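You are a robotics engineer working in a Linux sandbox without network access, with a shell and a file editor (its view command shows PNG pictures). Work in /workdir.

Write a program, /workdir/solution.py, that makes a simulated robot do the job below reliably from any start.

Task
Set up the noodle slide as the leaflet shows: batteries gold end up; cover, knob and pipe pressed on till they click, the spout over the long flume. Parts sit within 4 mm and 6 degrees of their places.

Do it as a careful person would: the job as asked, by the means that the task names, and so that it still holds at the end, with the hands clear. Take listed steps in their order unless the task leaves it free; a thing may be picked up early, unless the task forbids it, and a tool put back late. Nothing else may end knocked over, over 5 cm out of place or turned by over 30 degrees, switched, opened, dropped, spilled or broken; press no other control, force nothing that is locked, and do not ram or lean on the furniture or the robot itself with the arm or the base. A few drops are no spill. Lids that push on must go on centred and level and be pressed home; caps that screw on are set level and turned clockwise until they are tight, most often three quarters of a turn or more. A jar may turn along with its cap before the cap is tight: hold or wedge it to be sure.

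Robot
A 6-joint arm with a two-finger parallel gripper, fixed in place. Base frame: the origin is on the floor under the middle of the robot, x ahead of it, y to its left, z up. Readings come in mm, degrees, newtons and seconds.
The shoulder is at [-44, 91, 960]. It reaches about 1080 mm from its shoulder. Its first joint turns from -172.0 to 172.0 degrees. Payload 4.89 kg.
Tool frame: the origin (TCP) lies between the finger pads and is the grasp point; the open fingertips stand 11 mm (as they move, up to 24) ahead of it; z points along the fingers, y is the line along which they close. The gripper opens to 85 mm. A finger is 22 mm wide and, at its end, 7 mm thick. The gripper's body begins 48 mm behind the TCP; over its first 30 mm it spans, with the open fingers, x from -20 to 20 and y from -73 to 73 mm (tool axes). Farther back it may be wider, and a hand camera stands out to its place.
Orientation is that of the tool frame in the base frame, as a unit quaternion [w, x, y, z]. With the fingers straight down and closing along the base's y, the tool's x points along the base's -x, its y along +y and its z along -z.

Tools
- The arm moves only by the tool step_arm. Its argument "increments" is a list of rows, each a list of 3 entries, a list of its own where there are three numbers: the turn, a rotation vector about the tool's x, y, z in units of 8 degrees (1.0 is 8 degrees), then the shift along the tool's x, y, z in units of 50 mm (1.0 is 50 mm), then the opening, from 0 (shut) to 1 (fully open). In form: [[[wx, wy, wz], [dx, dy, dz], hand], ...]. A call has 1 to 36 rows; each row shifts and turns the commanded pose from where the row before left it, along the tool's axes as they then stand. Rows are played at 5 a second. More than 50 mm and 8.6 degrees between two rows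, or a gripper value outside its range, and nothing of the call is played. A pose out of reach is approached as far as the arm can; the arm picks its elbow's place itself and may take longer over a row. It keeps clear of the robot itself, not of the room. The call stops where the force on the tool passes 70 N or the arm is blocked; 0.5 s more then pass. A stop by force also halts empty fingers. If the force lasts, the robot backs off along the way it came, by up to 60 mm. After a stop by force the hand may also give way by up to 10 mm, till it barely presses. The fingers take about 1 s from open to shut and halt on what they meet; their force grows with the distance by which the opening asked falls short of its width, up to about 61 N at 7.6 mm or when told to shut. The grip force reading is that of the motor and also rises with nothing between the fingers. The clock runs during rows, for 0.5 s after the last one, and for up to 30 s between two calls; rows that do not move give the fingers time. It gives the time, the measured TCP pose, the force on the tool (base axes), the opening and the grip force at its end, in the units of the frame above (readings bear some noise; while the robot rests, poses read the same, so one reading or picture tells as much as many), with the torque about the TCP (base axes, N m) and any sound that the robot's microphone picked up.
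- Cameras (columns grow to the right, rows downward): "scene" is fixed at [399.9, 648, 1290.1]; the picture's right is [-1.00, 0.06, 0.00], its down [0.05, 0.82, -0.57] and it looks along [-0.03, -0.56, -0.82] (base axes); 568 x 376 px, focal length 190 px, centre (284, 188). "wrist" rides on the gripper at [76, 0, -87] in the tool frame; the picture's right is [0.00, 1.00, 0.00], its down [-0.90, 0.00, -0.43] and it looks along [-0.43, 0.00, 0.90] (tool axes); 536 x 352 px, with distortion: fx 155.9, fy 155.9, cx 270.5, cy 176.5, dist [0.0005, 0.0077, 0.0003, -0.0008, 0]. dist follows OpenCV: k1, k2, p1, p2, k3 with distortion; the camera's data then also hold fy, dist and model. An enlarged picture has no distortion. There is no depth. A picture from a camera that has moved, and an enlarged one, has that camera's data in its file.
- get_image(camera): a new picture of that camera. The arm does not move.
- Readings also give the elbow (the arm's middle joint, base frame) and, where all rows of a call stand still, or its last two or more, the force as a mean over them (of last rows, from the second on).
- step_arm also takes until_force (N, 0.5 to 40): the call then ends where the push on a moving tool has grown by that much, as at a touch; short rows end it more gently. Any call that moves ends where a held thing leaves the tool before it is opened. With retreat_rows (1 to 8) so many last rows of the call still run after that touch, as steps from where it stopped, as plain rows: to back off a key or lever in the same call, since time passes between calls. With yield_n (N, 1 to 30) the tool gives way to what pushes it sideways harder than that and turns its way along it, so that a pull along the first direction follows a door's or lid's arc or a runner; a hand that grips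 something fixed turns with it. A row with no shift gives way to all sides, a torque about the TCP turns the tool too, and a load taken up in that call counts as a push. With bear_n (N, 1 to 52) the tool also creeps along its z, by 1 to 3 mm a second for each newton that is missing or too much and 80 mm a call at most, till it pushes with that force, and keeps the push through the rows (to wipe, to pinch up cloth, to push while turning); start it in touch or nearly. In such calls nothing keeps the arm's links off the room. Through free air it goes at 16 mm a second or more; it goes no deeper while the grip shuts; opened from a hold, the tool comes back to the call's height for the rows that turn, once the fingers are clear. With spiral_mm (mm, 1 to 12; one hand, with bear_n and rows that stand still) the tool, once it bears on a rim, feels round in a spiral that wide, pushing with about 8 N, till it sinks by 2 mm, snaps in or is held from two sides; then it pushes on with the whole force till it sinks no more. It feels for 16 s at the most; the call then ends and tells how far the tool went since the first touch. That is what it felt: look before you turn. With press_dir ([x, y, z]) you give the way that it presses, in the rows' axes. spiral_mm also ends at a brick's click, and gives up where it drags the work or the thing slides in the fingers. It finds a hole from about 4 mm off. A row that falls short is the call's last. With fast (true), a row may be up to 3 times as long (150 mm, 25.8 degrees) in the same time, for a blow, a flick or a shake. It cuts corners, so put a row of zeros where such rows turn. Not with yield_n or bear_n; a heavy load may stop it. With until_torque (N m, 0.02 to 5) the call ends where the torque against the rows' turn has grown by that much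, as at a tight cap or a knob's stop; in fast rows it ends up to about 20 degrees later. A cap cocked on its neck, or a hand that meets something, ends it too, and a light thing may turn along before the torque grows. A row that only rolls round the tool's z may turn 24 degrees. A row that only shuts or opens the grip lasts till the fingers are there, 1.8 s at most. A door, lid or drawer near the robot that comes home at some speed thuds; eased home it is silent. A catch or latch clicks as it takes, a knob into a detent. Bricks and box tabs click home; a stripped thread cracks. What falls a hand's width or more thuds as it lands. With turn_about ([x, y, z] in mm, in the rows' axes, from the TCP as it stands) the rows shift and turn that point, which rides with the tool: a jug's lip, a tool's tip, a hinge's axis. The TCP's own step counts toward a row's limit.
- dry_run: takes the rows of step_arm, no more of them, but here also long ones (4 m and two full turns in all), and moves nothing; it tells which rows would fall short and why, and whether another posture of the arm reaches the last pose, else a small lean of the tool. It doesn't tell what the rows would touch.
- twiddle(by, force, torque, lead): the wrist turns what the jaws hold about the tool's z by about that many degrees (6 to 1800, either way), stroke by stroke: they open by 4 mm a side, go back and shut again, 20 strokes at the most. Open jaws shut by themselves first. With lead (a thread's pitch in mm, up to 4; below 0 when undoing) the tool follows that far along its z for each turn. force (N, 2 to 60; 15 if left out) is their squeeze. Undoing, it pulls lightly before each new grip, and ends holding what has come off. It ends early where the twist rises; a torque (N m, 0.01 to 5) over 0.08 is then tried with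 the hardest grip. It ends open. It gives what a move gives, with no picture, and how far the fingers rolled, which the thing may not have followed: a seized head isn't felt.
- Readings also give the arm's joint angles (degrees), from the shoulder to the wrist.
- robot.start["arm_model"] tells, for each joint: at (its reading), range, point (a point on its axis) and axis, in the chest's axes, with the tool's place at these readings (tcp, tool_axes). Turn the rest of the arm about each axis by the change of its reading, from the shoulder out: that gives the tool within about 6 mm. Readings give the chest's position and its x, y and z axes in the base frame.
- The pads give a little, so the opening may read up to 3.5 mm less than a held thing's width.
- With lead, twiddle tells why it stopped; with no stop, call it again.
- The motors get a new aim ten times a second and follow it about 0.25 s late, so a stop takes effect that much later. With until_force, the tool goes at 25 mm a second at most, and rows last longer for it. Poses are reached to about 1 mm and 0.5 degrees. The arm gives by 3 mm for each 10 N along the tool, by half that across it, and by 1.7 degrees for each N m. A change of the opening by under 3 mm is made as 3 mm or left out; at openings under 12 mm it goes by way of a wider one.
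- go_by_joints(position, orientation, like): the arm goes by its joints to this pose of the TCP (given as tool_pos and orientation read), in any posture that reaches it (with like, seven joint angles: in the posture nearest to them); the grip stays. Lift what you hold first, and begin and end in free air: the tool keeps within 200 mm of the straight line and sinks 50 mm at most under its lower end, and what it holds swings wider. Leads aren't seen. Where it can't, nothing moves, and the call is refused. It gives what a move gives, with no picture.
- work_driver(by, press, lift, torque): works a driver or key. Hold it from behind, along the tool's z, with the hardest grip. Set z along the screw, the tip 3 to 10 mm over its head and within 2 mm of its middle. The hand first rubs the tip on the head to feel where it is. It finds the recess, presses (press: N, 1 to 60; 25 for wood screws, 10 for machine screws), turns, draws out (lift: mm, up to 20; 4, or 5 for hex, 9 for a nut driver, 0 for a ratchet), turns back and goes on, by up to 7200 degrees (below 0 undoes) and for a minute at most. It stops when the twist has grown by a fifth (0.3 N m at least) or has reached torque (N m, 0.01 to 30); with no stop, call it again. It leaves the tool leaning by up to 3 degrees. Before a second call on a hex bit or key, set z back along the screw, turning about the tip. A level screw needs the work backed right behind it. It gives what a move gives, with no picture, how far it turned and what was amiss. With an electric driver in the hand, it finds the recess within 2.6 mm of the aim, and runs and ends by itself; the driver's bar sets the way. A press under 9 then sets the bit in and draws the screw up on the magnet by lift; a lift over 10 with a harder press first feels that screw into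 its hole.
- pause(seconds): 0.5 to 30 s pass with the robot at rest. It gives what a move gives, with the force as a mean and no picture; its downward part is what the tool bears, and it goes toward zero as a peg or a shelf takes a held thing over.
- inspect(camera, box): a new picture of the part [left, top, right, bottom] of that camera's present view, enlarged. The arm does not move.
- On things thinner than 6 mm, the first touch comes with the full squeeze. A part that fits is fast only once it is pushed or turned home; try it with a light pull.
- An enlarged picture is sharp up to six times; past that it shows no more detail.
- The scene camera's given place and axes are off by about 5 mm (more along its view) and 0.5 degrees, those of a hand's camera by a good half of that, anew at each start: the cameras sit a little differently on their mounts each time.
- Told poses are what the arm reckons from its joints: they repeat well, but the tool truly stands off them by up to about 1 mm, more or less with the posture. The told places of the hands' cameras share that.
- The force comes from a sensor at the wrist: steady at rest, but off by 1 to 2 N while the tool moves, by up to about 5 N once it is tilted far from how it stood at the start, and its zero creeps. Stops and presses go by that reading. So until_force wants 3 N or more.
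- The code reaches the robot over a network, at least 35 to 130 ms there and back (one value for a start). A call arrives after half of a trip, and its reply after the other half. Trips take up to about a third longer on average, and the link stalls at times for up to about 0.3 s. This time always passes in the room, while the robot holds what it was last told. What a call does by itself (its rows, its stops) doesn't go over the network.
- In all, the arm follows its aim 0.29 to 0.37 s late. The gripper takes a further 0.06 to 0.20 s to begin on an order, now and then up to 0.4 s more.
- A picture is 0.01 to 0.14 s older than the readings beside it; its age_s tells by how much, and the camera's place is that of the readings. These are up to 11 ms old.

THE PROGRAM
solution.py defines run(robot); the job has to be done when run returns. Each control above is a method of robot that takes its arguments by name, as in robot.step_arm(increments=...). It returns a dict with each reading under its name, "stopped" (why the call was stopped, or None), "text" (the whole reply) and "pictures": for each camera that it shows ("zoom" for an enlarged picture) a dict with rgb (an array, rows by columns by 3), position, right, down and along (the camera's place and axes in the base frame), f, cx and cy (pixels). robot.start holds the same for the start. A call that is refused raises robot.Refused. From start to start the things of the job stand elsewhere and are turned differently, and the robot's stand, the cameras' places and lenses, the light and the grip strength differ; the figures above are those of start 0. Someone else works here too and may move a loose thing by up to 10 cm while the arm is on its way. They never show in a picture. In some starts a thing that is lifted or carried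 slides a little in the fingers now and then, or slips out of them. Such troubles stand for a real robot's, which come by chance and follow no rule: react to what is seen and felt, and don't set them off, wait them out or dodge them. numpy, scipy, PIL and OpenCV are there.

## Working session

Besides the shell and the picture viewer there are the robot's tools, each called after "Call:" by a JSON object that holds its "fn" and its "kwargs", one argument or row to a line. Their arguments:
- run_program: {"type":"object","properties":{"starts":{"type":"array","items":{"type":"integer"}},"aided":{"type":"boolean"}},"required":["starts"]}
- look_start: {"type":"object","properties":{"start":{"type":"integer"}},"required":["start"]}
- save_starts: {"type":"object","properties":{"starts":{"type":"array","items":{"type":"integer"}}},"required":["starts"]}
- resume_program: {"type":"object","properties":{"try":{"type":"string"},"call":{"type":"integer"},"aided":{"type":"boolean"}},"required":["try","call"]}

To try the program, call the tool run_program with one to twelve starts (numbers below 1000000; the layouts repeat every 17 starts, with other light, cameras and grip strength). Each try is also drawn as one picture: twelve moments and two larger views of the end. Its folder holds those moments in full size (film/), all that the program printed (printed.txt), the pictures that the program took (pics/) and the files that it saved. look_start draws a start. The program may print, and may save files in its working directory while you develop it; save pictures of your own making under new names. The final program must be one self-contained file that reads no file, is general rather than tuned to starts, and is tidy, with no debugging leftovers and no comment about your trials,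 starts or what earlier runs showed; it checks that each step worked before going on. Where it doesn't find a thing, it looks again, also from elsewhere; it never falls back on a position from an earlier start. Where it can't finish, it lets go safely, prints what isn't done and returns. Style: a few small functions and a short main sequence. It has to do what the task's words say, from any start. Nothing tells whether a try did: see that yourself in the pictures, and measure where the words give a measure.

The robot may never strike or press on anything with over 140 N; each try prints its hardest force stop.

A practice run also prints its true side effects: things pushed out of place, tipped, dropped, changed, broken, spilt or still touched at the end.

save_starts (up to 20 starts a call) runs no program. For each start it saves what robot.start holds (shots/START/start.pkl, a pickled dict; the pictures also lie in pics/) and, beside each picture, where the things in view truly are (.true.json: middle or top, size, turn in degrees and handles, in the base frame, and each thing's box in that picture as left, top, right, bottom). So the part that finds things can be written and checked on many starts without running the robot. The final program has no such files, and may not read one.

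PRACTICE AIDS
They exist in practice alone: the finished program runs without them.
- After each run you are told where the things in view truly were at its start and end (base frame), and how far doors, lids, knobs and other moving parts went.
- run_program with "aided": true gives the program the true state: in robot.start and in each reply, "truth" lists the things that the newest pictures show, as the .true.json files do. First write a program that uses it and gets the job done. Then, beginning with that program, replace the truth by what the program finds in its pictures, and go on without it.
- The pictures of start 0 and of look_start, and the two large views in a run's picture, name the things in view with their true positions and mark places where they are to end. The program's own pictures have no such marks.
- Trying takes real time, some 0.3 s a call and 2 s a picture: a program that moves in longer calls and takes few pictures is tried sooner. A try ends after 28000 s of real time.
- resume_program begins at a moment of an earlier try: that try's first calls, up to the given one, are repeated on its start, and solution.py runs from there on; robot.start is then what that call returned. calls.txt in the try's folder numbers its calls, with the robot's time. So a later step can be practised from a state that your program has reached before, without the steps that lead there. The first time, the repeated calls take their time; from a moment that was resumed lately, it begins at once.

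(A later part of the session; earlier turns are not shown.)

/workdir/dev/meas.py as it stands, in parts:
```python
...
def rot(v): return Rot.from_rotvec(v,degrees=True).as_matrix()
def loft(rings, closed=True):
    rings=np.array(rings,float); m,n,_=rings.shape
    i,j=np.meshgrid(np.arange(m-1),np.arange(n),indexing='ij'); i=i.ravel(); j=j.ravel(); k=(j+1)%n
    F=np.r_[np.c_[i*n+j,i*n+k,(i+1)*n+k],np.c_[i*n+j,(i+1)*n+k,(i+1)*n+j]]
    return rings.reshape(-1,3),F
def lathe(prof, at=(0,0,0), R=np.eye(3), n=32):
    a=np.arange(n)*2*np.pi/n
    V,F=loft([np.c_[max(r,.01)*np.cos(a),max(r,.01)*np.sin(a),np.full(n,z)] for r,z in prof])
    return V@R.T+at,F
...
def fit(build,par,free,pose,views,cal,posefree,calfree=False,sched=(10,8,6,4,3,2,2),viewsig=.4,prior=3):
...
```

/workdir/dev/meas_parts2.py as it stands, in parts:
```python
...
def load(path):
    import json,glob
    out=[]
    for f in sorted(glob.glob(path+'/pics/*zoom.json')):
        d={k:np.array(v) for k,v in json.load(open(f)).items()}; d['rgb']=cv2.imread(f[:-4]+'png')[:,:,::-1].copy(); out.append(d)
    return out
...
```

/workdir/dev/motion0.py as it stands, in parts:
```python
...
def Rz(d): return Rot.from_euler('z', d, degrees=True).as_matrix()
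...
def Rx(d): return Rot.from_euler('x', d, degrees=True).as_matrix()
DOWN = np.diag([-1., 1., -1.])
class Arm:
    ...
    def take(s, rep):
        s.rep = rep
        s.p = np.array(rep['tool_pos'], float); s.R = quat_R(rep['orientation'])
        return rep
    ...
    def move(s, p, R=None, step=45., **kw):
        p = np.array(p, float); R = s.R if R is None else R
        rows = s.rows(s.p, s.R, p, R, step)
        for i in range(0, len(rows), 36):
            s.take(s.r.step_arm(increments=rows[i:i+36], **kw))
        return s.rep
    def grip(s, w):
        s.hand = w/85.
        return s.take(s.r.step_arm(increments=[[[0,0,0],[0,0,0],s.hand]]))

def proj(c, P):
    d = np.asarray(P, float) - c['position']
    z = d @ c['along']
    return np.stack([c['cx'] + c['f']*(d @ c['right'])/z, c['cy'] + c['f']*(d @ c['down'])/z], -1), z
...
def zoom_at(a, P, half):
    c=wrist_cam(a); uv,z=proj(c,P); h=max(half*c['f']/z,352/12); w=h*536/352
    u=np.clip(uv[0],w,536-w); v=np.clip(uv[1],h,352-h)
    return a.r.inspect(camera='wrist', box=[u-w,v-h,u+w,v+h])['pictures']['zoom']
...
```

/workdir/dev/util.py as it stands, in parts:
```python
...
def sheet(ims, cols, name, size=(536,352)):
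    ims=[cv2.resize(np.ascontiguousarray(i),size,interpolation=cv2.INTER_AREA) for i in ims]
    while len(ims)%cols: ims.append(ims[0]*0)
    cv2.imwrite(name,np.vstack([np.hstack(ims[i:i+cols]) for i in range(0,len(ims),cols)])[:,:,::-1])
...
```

View /workdir/v.png

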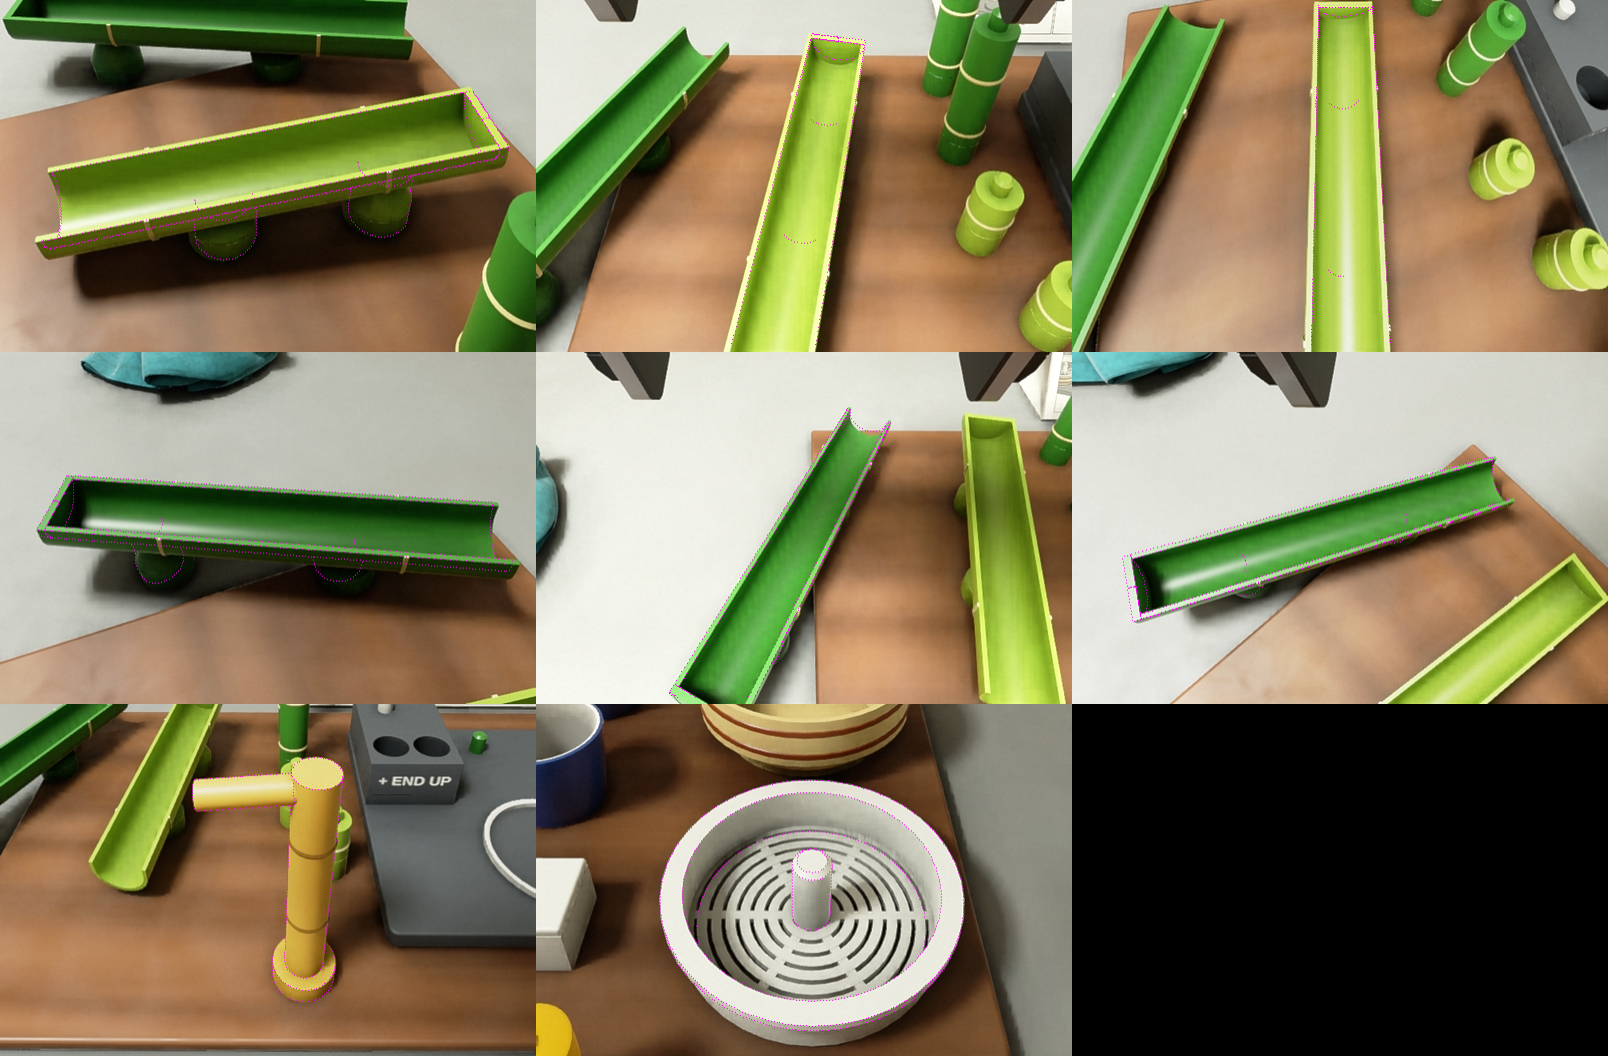

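```bash
cd /workdir
cat dev/motion0.py > dev/exp0.py; cat >> dev/exp0.py <<'EOF'

def tip(w): return 24-57.15*(1-np.sqrt(1-(w/2/57.15-.105)**2))
def say(tag,rep):
    extra=[l for l in rep['text'].split('\n') if l.split(':')[0] not in ('t','tool_pos','orientation','force','torque','gripper_width','grip_force','joint angles','elbow','chest position','chest axes',"joints allow a turn about the tool's z of")]
    print(tag,rep['tool_pos'],'F',rep['force'],'w',rep['gripper_width'],rep['grip_force'],rep['stopped'] or '',extra or '')
def truth(a,name,near):
    T=a.r.get_image(camera='wrist')['truth']
    c=[t for t in T if t['name']==name]
    t=min(c,key=lambda t:np.linalg.norm(np.array(t['centre'][:2])-near[:2])) if c else None
    return t and (t['centre'],t['yaw'],t['tilt'],t['foot_top_z'])
def pick(a,xy,ztip,yaw,w,op=12,sq=5,H=960):
    a.move([a.p[0],a.p[1],max(H,a.p[2])]); a.move([*xy,H],Rz(yaw)@DOWN); a.grip(w+op)
    a.move([*xy,ztip+tip(w)+30],Rz(yaw)@DOWN); a.move([*xy,ztip+tip(w)],Rz(yaw)@DOWN,step=10)
    say('grip',a.grip(max(w-sq,0))); a.move([*xy,H],Rz(yaw)@DOWN,step=25)
def put(a,xy,ztip,yaw,w,press=0,H=960,above=25,op=12):
    R=Rz(yaw)@DOWN; z=ztip+tip(w)
    a.move([*xy,H],R); a.move([*xy,z+above],R,step=25); a.move([*xy,z+above],R)
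    print('expect z',z)
    say('touch',a.move([*xy,z-8],R,step=2,until_force=5))
    say('pause',a.take(a.r.pause(seconds=.5)))
    for f in press or ():
        say('press %d'%f,a.take(a.r.step_arm(increments=[[[0,0,0],[0,0,0],a.hand]]*6,bear_n=f)))
    say('open',a.grip(w+op)); a.move([a.p[0],a.p[1],z+60],R,step=15)
def show(a,D,tag,half,off=20):
    sc=a.r.start['pictures']['scene']; p0,R0=a.p,a.R
    a.move([420,400,1100],DOWN); 
    for R,p in ((Rx(50)@DOWN,[420,430,1150]),(Rx(95)@DOWN,[420,430,1200])):
        if 'flume' in tag: R=R@Rz(0)
        a.move(p,R); a.take(a.r.pause(seconds=.5))
        uv,z=proj(sc,a.p+a.R[:,2]*off); h=half*sc['f']/z
        z=a.r.inspect(camera='scene',box=[max(uv[0]-h*1.5,0),max(uv[1]-h,0),uv[0]+h*1.5,uv[1]+h])['pictures']['zoom']
        z['tag']=tag;z['p']=a.p;z['R']=a.R;D.append(z)
    z=zoom_at(a,a.p+a.R[:,2]*off,half); z['tag']=tag;z['p']=a.p;z['R']=a.R;D.append(z)
    a.move([420,400,1100],DOWN)
EOF
cat dev/exp0.py > solution.py; cat >> solution.py <<'EOF'

def run(robot):
    a = Arm(robot)
    T = robot.start['truth']
    get=lambda n:[t for t in T if t['name']==n]
    b = np.array(get('noodle slide base')[0]['centre'])
    W=lambda X,Y:np.array([b[0]+Y,b[1]-X])
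    D=[]
    try:
        a.move([a.p[0],a.p[1],1050], DOWN)
        for i,(t,X) in enumerate(zip(get('pump battery'),(-149.5,-118.5))):
            pick(a,t['centre'][:2],742+36,0,26)
            put(a,W(X,26),742+56-28+36,90,26,above=35)
            print(truth(a,'pump battery',W(X,26)))
        t=get('battery cover')[0]
        pick(a,t['centre'][:2],742+6,t['yaw']+180,36); show(a,D,'cover',40,15)
        put(a,W(-134,26),742+56+6,90,36,press=(10,20,30,45),above=35); print(truth(a,'battery cover',W(-134,26)))
        t=get('flow knob')[0]
        pick(a,t['centre'][:2],742+5,0,26); show(a,D,'knob',30)
        put(a,W(140,0),742+16+5,0,26,press=(10,20,30,45)); print(truth(a,'flow knob',W(140,0)))
        t=get('noodle basin')[0]
        pick(a,np.array(t['centre'][:2])+[0,-58.5],742+28,0,3,op=20)
        put(a,W(-40+58.5,-45),742+16+28,0,3); print(truth(a,'noodle basin',W(-40,-45)))
        t=get('noodle strainer')[0]
        pick(a,t['centre'][:2],742+14,0,16)
        put(a,W(-40,-45),742+16+48-21.6+14,0,16,above=35); print(truth(a,'noodle strainer',W(-40,-45)))
        for i,(t,X) in enumerate(zip(get('short pillar'),((46,20.6),(108.4,62.2)))):
            pick(a,t['centre'][:2],742+28,0,24,H=1000)
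            if i==0: show(a,D,'pillar',35,35)
            put(a,W(*X),742+16+28,0,24,H=1000); print(truth(a,'short pillar',W(*X)))
        for i,(t,X) in enumerate(zip(get('tall pillar'),((-60,75),(45,75)))):
            pick(a,t['centre'][:2],742+80,0,24,H=1050)
            put(a,W(*X),742+16+80,0,24,H=1050); print(truth(a,'tall pillar',W(*X)))
        t=get('short flume')[0]; c=np.array(t['centre'][:2])+Rz(t['yaw'])[:2,0]*-14.5
        pick(a,c,742+32,t['yaw']+180,38,H=1030); show(a,D,'short flume',80,25)
        put(a,W(77.2,41.4),742+16+48+32,-56.3,38,H=1030); print(truth(a,'short flume',W(77,41)))
        t=get('long flume')[0]; c=np.array(t['centre'][:2])+Rz(t['yaw'])[:2,0]*-17.5
        pick(a,c,742+32,t['yaw']+180,38,H=1030); show(a,D,'long flume',90,25)
        put(a,W(-7.5,75),742+16+105+32,90,38,H=1030); print(truth(a,'long flume',W(-7,75)))
        t=get('spout pipe')[0]; c=np.array(t['centre'][:2])+Rz(t['yaw'])[:2,0]*-17.75
        pick(a,c,742+120,90,22,H=1100); show(a,D,'pipe',45,135)
    finally:
        pickle.dump((T,D),open('data.pkl','wb'))
EOF
```

```text
(no output)
```

Call:
{"fn": "run_program", "kwargs": {
  "starts": [11],
  "aided": true
}}

```text
start 11: the program ran to its end; ended at 397 s after 250 calls; force stops 0; side effects: slide pipe is still touched; picture: runs/007_start11/film.png
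truly, at the start (base frame, mm): noodle slide base middle [585.0, 200.0, 776.0], turned -90.0 degrees; pump battery middle [435.0, -90.0, 767.0], turned -112.0 degrees; dipping cup middle [697.0, -22.0, 765.0], turned -12.0 degrees; tall pillar middle [713.0, 422.0, 800.0], turned -90.0 degrees; short pillar middle [702.0, 551.0, 771.0], turned -88.0 degrees; pump battery middle [428.0, 150.0, 767.0], turned -87.0 degrees; dipping cup middle [545.0, -52.0, 765.0], turned 53.0 degrees; tall pillar middle [651.0, 422.0, 800.0], turned -90.0 degrees; short pillar middle [527.0, 422.0, 771.0], turned -90.0 degrees; noodle basin middle [694.0, -157.0, 766.0], turned -96.0 degrees; noodle strainer middle [540.0, -168.0, 760.0], turned -90.0 degrees; short flume middle [543.0, 527.0, 770.0], turned -174.0 degrees; long flume middle [585.0, 632.0, 772.0], turned -164.0 degrees; battery cover middle [454.0, -27.0, 755.0], turned -159.0 degrees; flow knob middle [424.0, -144.0, 751.0], turned -145.0 degrees; spout pipe middle [460.0, 440.0, 817.0], turned 90.0 degrees
truly, at the end (base frame, mm): noodle slide base middle [585.0, 200.0, 776.0], turned -90.0 degrees; dipping cup middle [697.0, -22.0, 765.0], turned -12.0 degrees; tall pillar middle [660.0, 260.0, 816.0], turned -90.0 degrees; dipping cup middle [545.0, -52.0, 765.0], turned 53.0 degrees; tall pillar middle [660.0, 155.0, 816.0], turned -89.0 degrees; short pillar middle [647.0, 92.0, 787.0], turned -90.0 degrees; noodle basin middle [541.0, 239.0, 782.0], turned -97.0 degrees; noodle strainer middle [540.0, 239.0, 802.0], turned -90.0 degrees; short flume middle [619.0, 134.0, 834.0], turned 124.0 degrees; long flume middle [660.0, 195.0, 893.0], turned -90.0 degrees; battery cover middle [611.0, 334.0,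 812.0], turned -95.0 degrees; flow knob middle [586.0, 60.0, 768.0], turned -149.0 degrees; spout pipe middle [439.0, 401.0, 1032.0], turned 0.0 degrees; pastry board middle [585.0, 200.0, 736.0], turned -90.0 degrees
7, 260.2, 862.5] F [-0.8, 0.1, 0.4] w 24.1 21.2  ['mean force: [-0.73, 0.13, 0.67]']
open [660.7, 260.2, 862.4] F [-0.9, 0.1, 0.7] w 35.7 0.0  ['mean force: [-0.8, 0.11, 0.57]']
([660.0, 260.0, 816.0], -89.0, 0, [758.0, 874.0])
grip [651.0, 421.4, 845.9] F [0.0, -0.2, 1.0] w 24.1 21.8  ['mean force: [-0.05, 0.14, 0.69]']
expect z 861.6842458332782
touch [660.8, 155.1, 861.7] F [-0.7, 0.4, 1.3] w 24.1 20.9 stopped in row 16: the force on the tool changed by as much as was asked; the commanded pose now lies on the row's line, as far along as the tool got ["stopped in row 16: the force on the tool changed by as much as was asked; the commanded pose now lies on the row's line, as far along as the tool got"]
pause [660.8, 155.1, 861.7] F [-1.3, 0.2, 1.3] w 24.1 20.8  ['mean force: [-0.95, 0.28, 1.33]']
open [660.8, 155.0, 861.7] F [-0.6, 0.1, 1.7] w 35.7 0.1  ['mean force: [-0.65, 0.1, 1.49]']
([660.0, 155.0, 816.0], -90.0, 0, [758.0, 874.0])
grip [557.4, 528.7, 797.0] F [-0.5, 0.7, 0.6] w 37.7 23.4  ['mean force: [-0.5, 0.68, 0.47]']
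expect z 860.5019721073521
touch [626.4, 122.6, 861.5] F [-0.8, -0.6, 0.2] w 37.7 23.3 stopped in row 16: the force on the tool changed by as much as was asked; the commanded pose now lies on the row's line, as far along as the tool got ["stopped in row 16: the force on the tool changed by as much as was asked; the commanded pose now lies on the row's line, as far along as the tool got"]
pause [626.5, 122.6, 861.5] F [-0.7, -0.1, 0.0] w 37.7 23.3  ['mean force: [-0.73, -0.17, 0.14]']
open [626.1, 122.5, 861.4] F [-2.3, -0.1, 0.1] w 50.0 0.1  ['mean force: [-1.59, -0.21, 0.06]']
([619.0, 134.0, 834.0], 124.0, 0, [806.0, 863.0])
grip [600.9, 637.1, 796.6] F [-0.6, 1.0, 0.6] w 38.1 22.0  ['mean force: [-0.63, 0.78, 0.57]']
expect z 917.5019721073521
touch [659.8, 206.8, 918.3] F [-0.2, 0.7, 1.3] w 38.1 21.5 stopped in row 15: the force on the tool changed by as much as was asked; the commanded pose now lies on the row's line, as far along as the tool got ["stopped in row 15: the force on the tool changed by as much as was asked; the commanded pose now lies on the row's line, as far along as the tool got"]
pause [659.8, 206.8, 918.3] F [0.1, 0.7, 1.6] w 38.1 22.2  ['mean force: [-0.22, 0.52, 1.27]']
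open [659.8, 206.8, 918.3] F [-0.2, 0.2, 0.7] w 50.0 0.1  ['mean force: [-0.22, 0.28, 0.99]']
([660.0, 195.0, 893.0], -90.0, 0, [863.0, 922.0])
grip [460.1, 422.4, 886.0] F [-0.7, 0.0, 0.4] w 22.1 21.3  ['mean force: [-0.82, 0.21, 0.64]']
```

```bash
cd /workdir; sed -e 's/; the commanded pose now lies[^]]*//' -e 's/the force on the tool changed by as much as was asked/force/g' runs/007_start11/printed.txt | grep -v '^open\|^grip' | head -48 | cut -c1-260; python3 -c "
import sys; sys.path.insert(0,'dev')
from util import *
T,D=pickle.load(open('runs/007_start11/data.pkl','rb'))
sheet([d['rgb'] for d in D],3,'v.png',(450,296))
"
```

```text
expect z 829.5697760876883
touch [611.6, 349.2, 857.0] F [-0.8, 0.3, 0.2] w 25.8 20.6 stopped in row 7: force]
pause [611.6, 349.2, 857.0] F [-0.5, 0.4, -0.1] w 25.8 20.4  ['mean force: [-0.69, 0.46, -0.03]']
([611.0, 356.0, 816.0], -14.0, 18, [787.0, 845.0])
expect z 829.5697760876883
touch [610.9, 319.2, 827.6] F [0.1, 0.6, 1.2] w 25.8 20.5 stopped in row 21: force]
pause [610.8, 319.2, 827.6] F [0.0, 0.3, 1.3] w 25.8 21.1  ['mean force: [-0.07, 0.45, 1.51]']
([610.0, 319.0, 793.0], 4.0, 0, [768.0, 818.0])
expect z 826.7261174334571
touch [610.8, 333.4, 852.6] F [0.2, 0.8, 1.6] w 36.0 23.1 stopped in row 8: force]
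pause [610.6, 333.4, 852.9] F [-0.5, -0.2, 0.4] w 36.0 21.9  ['mean force: [-0.4, 0.23, 1.08]']
press 10 [610.6, 333.9, 851.9] F [-1.9, -0.6, 9.0] w 36.0 22.5  ['mean force: [-1.67, -0.48, 8.14]']
press 20 [610.4, 333.7, 851.5] F [-2.1, -0.8, 19.0] w 36.0 22.5  ['mean force: [-2.09, 0.12, 17.97]']
press 30 [610.7, 333.3, 845.7] F [-3.7, -1.7, 25.0] w 36.0 23.7  ['mean force: [-4.0, -0.31, 24.47]']
press 45 [611.8, 334.0, 824.4] F [-4.1, 1.7, 34.9] w 38.1 29.9  ['mean force: [-2.67, 1.16, 27.85]']
([613.0, 333.0, 838.0], -90.0, 17, [815.0, 860.0])
expect z 786.5697760876883
touch [585.2, 59.9, 793.8] F [-1.3, 0.2, -0.2] w 25.5 20.7 stopped in row 12: force]
pause [585.2, 59.9, 793.9] F [-1.3, -0.2, 0.0] w 25.5 21.1  ['mean force: [-1.22, 0.1, -0.12]']
press 10 [585.3, 60.0, 787.7] F [-2.8, 0.5, 8.1] w 25.5 20.2  ['mean force: [-2.32, 0.3, 5.47]']
press 20 [585.8, 60.2, 785.0] F [-2.8, 0.7, 17.3] w 25.5 20.6  ['mean force: [-3.6, 0.71, 15.93]']
press 30 [586.4, 60.1, 781.7] F [-5.6, 1.3, 29.7] w 25.5 20.7  ['mean force: [-4.55, 1.21, 25.79]']
press 45 [586.5, 60.1, 781.6] F [-9.0, 1.5, 45.1] w 25.5 20.1  ['mean force: [-8.62, 1.65, 42.98]']
([586.0, 60.0, 768.0], -149.0, 0, [759.0, 777.0])
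expect z 809.8224999402124
touch [540.3, 181.6, 811.3] F [-0.7, 0.5, -0.5] w 3.1 49.0 stopped in row 15: force]
pause [540.4, 181.6, 811.4] F [-1.1, 0.5, -0.7] w 3.1 49.0  ['mean force: [-1.0, 0.65, -0.68]']
([541.0, 239.0, 782.0], -97.0, 0, [758.0, 806.0])
expect z 822.3650199110313
touch [540.3, 239.3, 821.9] F [-1.1, -0.5, 1.0] w 16.0 20.7 stopped in row 21: force]
pause [540.3, 239.3, 822.0] F [-1.7, -0.4, 0.7] w 16.0 21.3  ['mean force: [-1.21, -0.38, 0.98]']
([540.0, 239.0, 802.0], -90.0, 0, [784.0, 820.0])
expect z 809.6842458332782
touch [605.6, 154.0, 824.6] F [-0.7, 0.1, 0.6] w 24.1 20.8 stopped in row 8: force]
pause [605.6, 154.0, 824.6] F [-0.6, 0.3, 0.8] w 24.1 20.8  ['mean force: [-0.64, 0.28, 0.75]']
([606.0, 154.0, 787.0], -87.0, 0, [758.0, 817.0])
expect z 809.6842458332782
touch [646.3, 92.1, 833.7] F [-0.7, 0.2, 0.0] w 24.1 22.1 stopped in row 3: force]
pause [646.4, 92.1, 833.7] F [-0.3, 0.2, 0.0] w 24.1 21.6  ['mean force: [-0.61, 0.26, -0.03]']
([647.0, 92.0, 787.0], -91.0, 0, [758.0, 817.0])
expect z 861.6842458332782
touch [660.7, 260.2, 862.5] F [-0.7, 0.1, 0.4] w 24.1 21.0 stopped in row 16: force]
pause [660.7, 260.2, 862.5] F [-0.8, 0.1, 0.4] w 24.1 21.2  ['mean force: [-0.73, 0.13, 0.67]']
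([660.0, 260.0, 816.0], -89.0, 0, [758.0, 874.0])
expect z 861.6842458332782
touch [660.8, 155.1, 861.7] F [-0.7, 0.4, 1.3] w 24.1 20.9 stopped in row 16: force]
pause [660.8, 155.1, 861.7] F [-1.3, 0.2, 1.3] w 24.1 20.8  ['mean force: [-0.95, 0.28, 1.33]']
([660.0, 155.0, 816.0], -90.0, 0, [758.0, 874.0])
```

View /workdir/v.png

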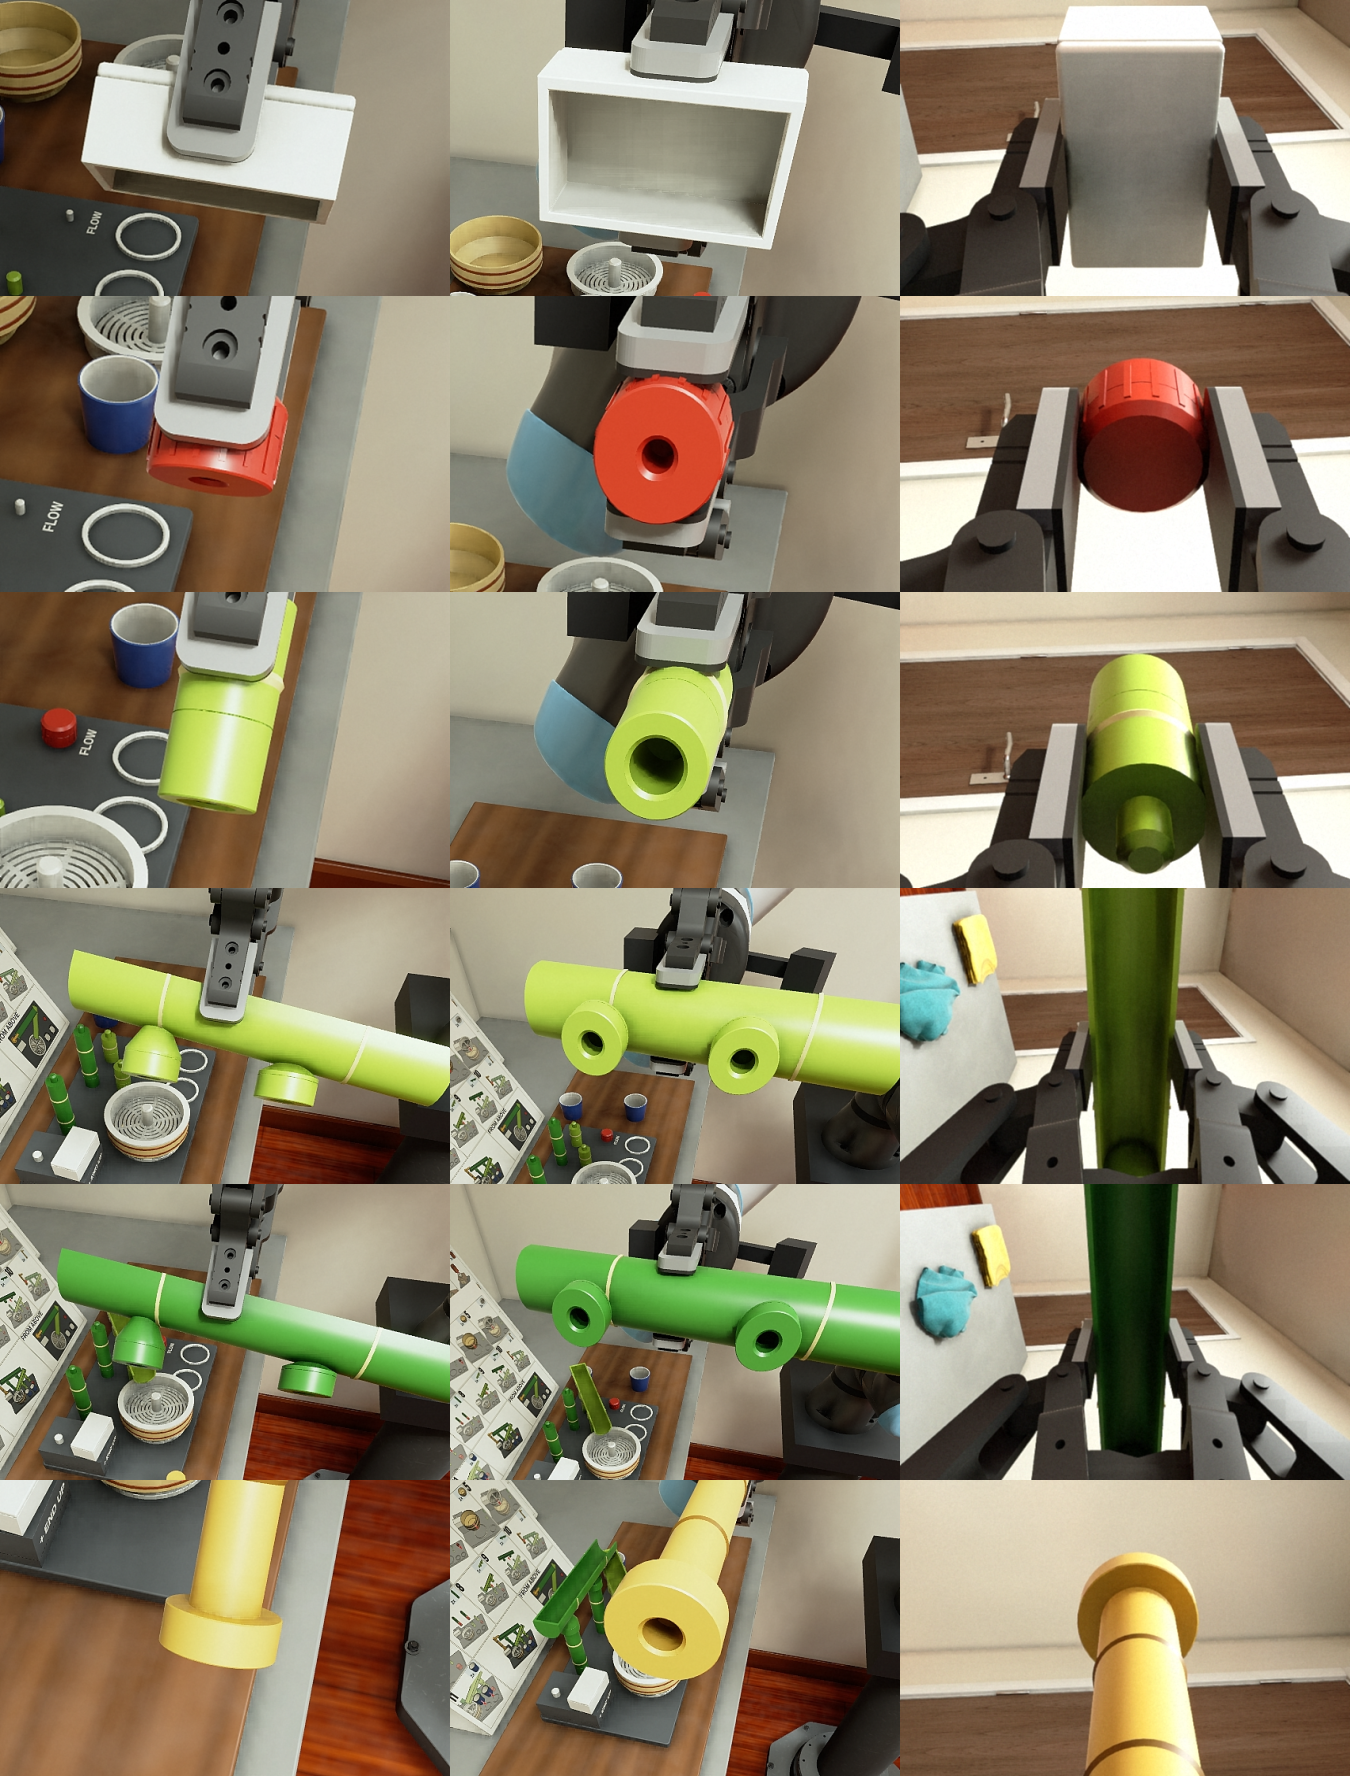

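```bash
cd /workdir/dev; cat > meas_fl.py <<'EOF'
from meas import *
T,D=pickle.load(open('/workdir/runs/007_start11/data.pkl','rb'))
def flume(span):
  def b(p):
    R=rot([0,p['sl'],0]); at=np.array([0,0,p['h']]); a=np.linspace(0,np.pi,13)
    o=np.c_[-19*np.cos(a),-19*np.sin(a)]; i=o[::-1]*16/19
    sec=lambda s,x:np.c_[np.full(len(s),x),s]
    rings=[sec(np.r_[o,i]*.001,p['x0']),sec(np.r_[o,i*.001],p['x0']),sec(np.r_[o,i*.001],p['x0']+4),sec(np.r_[o,i],p['x0']+4),sec(np.r_[o,i],p['x1']),sec(np.r_[o*.92,o[::-1]*.92],p['x1'])]
    V,F=loft(rings)
    feet=[lathe([(p['hr'],0),(p['fr'],0),(p['fr'],p['fh']),(p['fr2'],p['h']-18-s*span/2*np.tan(np.radians(p['sl'])))],(s*span/2,0,0),n=24) for s in (-1,1)]
    return [(V@R.T+at,F)]+feet
  return b
out=[]
for n,span,par,ofs in (('short flume',75,dict(sl=6,h=47.8,x0=-83.8,x1=112.7,fr=15,fh=12,fr2=9,hr=6.5),0),('long flume',105,dict(sl=6,h=48,x0=-105,x1=133,fr=15,fh=12,fr2=9,hr=6.5),-4)):
    V=[d for d in D if d['tag']==n][:2]; W=[]
    for d in V:
        R=d['R']; W.append(dict(d,position=R.T@(d['position']-d['p']),right=R.T@d['right'],down=R.T@d['down'],along=R.T@d['along']))
    b=flume(span); pose=[ofs,0,54.5,180,0,0]; cal=np.zeros(6)
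    par,pose,cal,ims,vo=fit(b,par,[],pose,W,cal,range(6),True,sched=(24,20,16,12,10,8,6),viewsig=3)
    par,pose,cal,ims,vo=fit(b,par,list(par),pose,W,cal,range(6),True,sched=(10,10,8,8,6,6,4,3,2,2),viewsig=3)
    print(cal.round(1),vo[:,:3].round(1))
    out+=ims
sheet(out,2,'/workdir/v.png',(568,376))
EOF
python3 meas_fl.py
```

```text
med res 0.91 pose [ 31.48   3.03  49.18 180.98  -9.26  -5.27] {}
med res 0.36 pose [ 37.74   1.74  48.83 183.22 -13.18  -6.32] {'sl': 3.71, 'h': 47.36, 'x0': -86.08, 'x1': 118.52, 'fr': 15.93, 'fh': 14.58, 'fr2': 3.12, 'hr': 6.88}
[ -8.6  -3.9   2.9  -2.   -7.6 -16.5] [[ 0.1  0.  -0. ]
 [-0.1 -0.   0. ]]
med res 0.63 pose [  3.64  -0.32  61.03 174.    -7.69  -6.95] {}
med res 0.21 pose [ 12.52   2.9   43.07 179.23 -11.9   -9.23] {'sl': 4.27, 'h': 42.75, 'x0': -101.59, 'x1': 136.11, 'fr': 14.83, 'fh': 14.2, 'fr2': 7.99, 'hr': 6.69}
[ -0.3  -9.4  15.1  -2.6   0.2 -13.4] [[-0.2 -0.   0. ]
 [ 0.2  0.  -0. ]]
```

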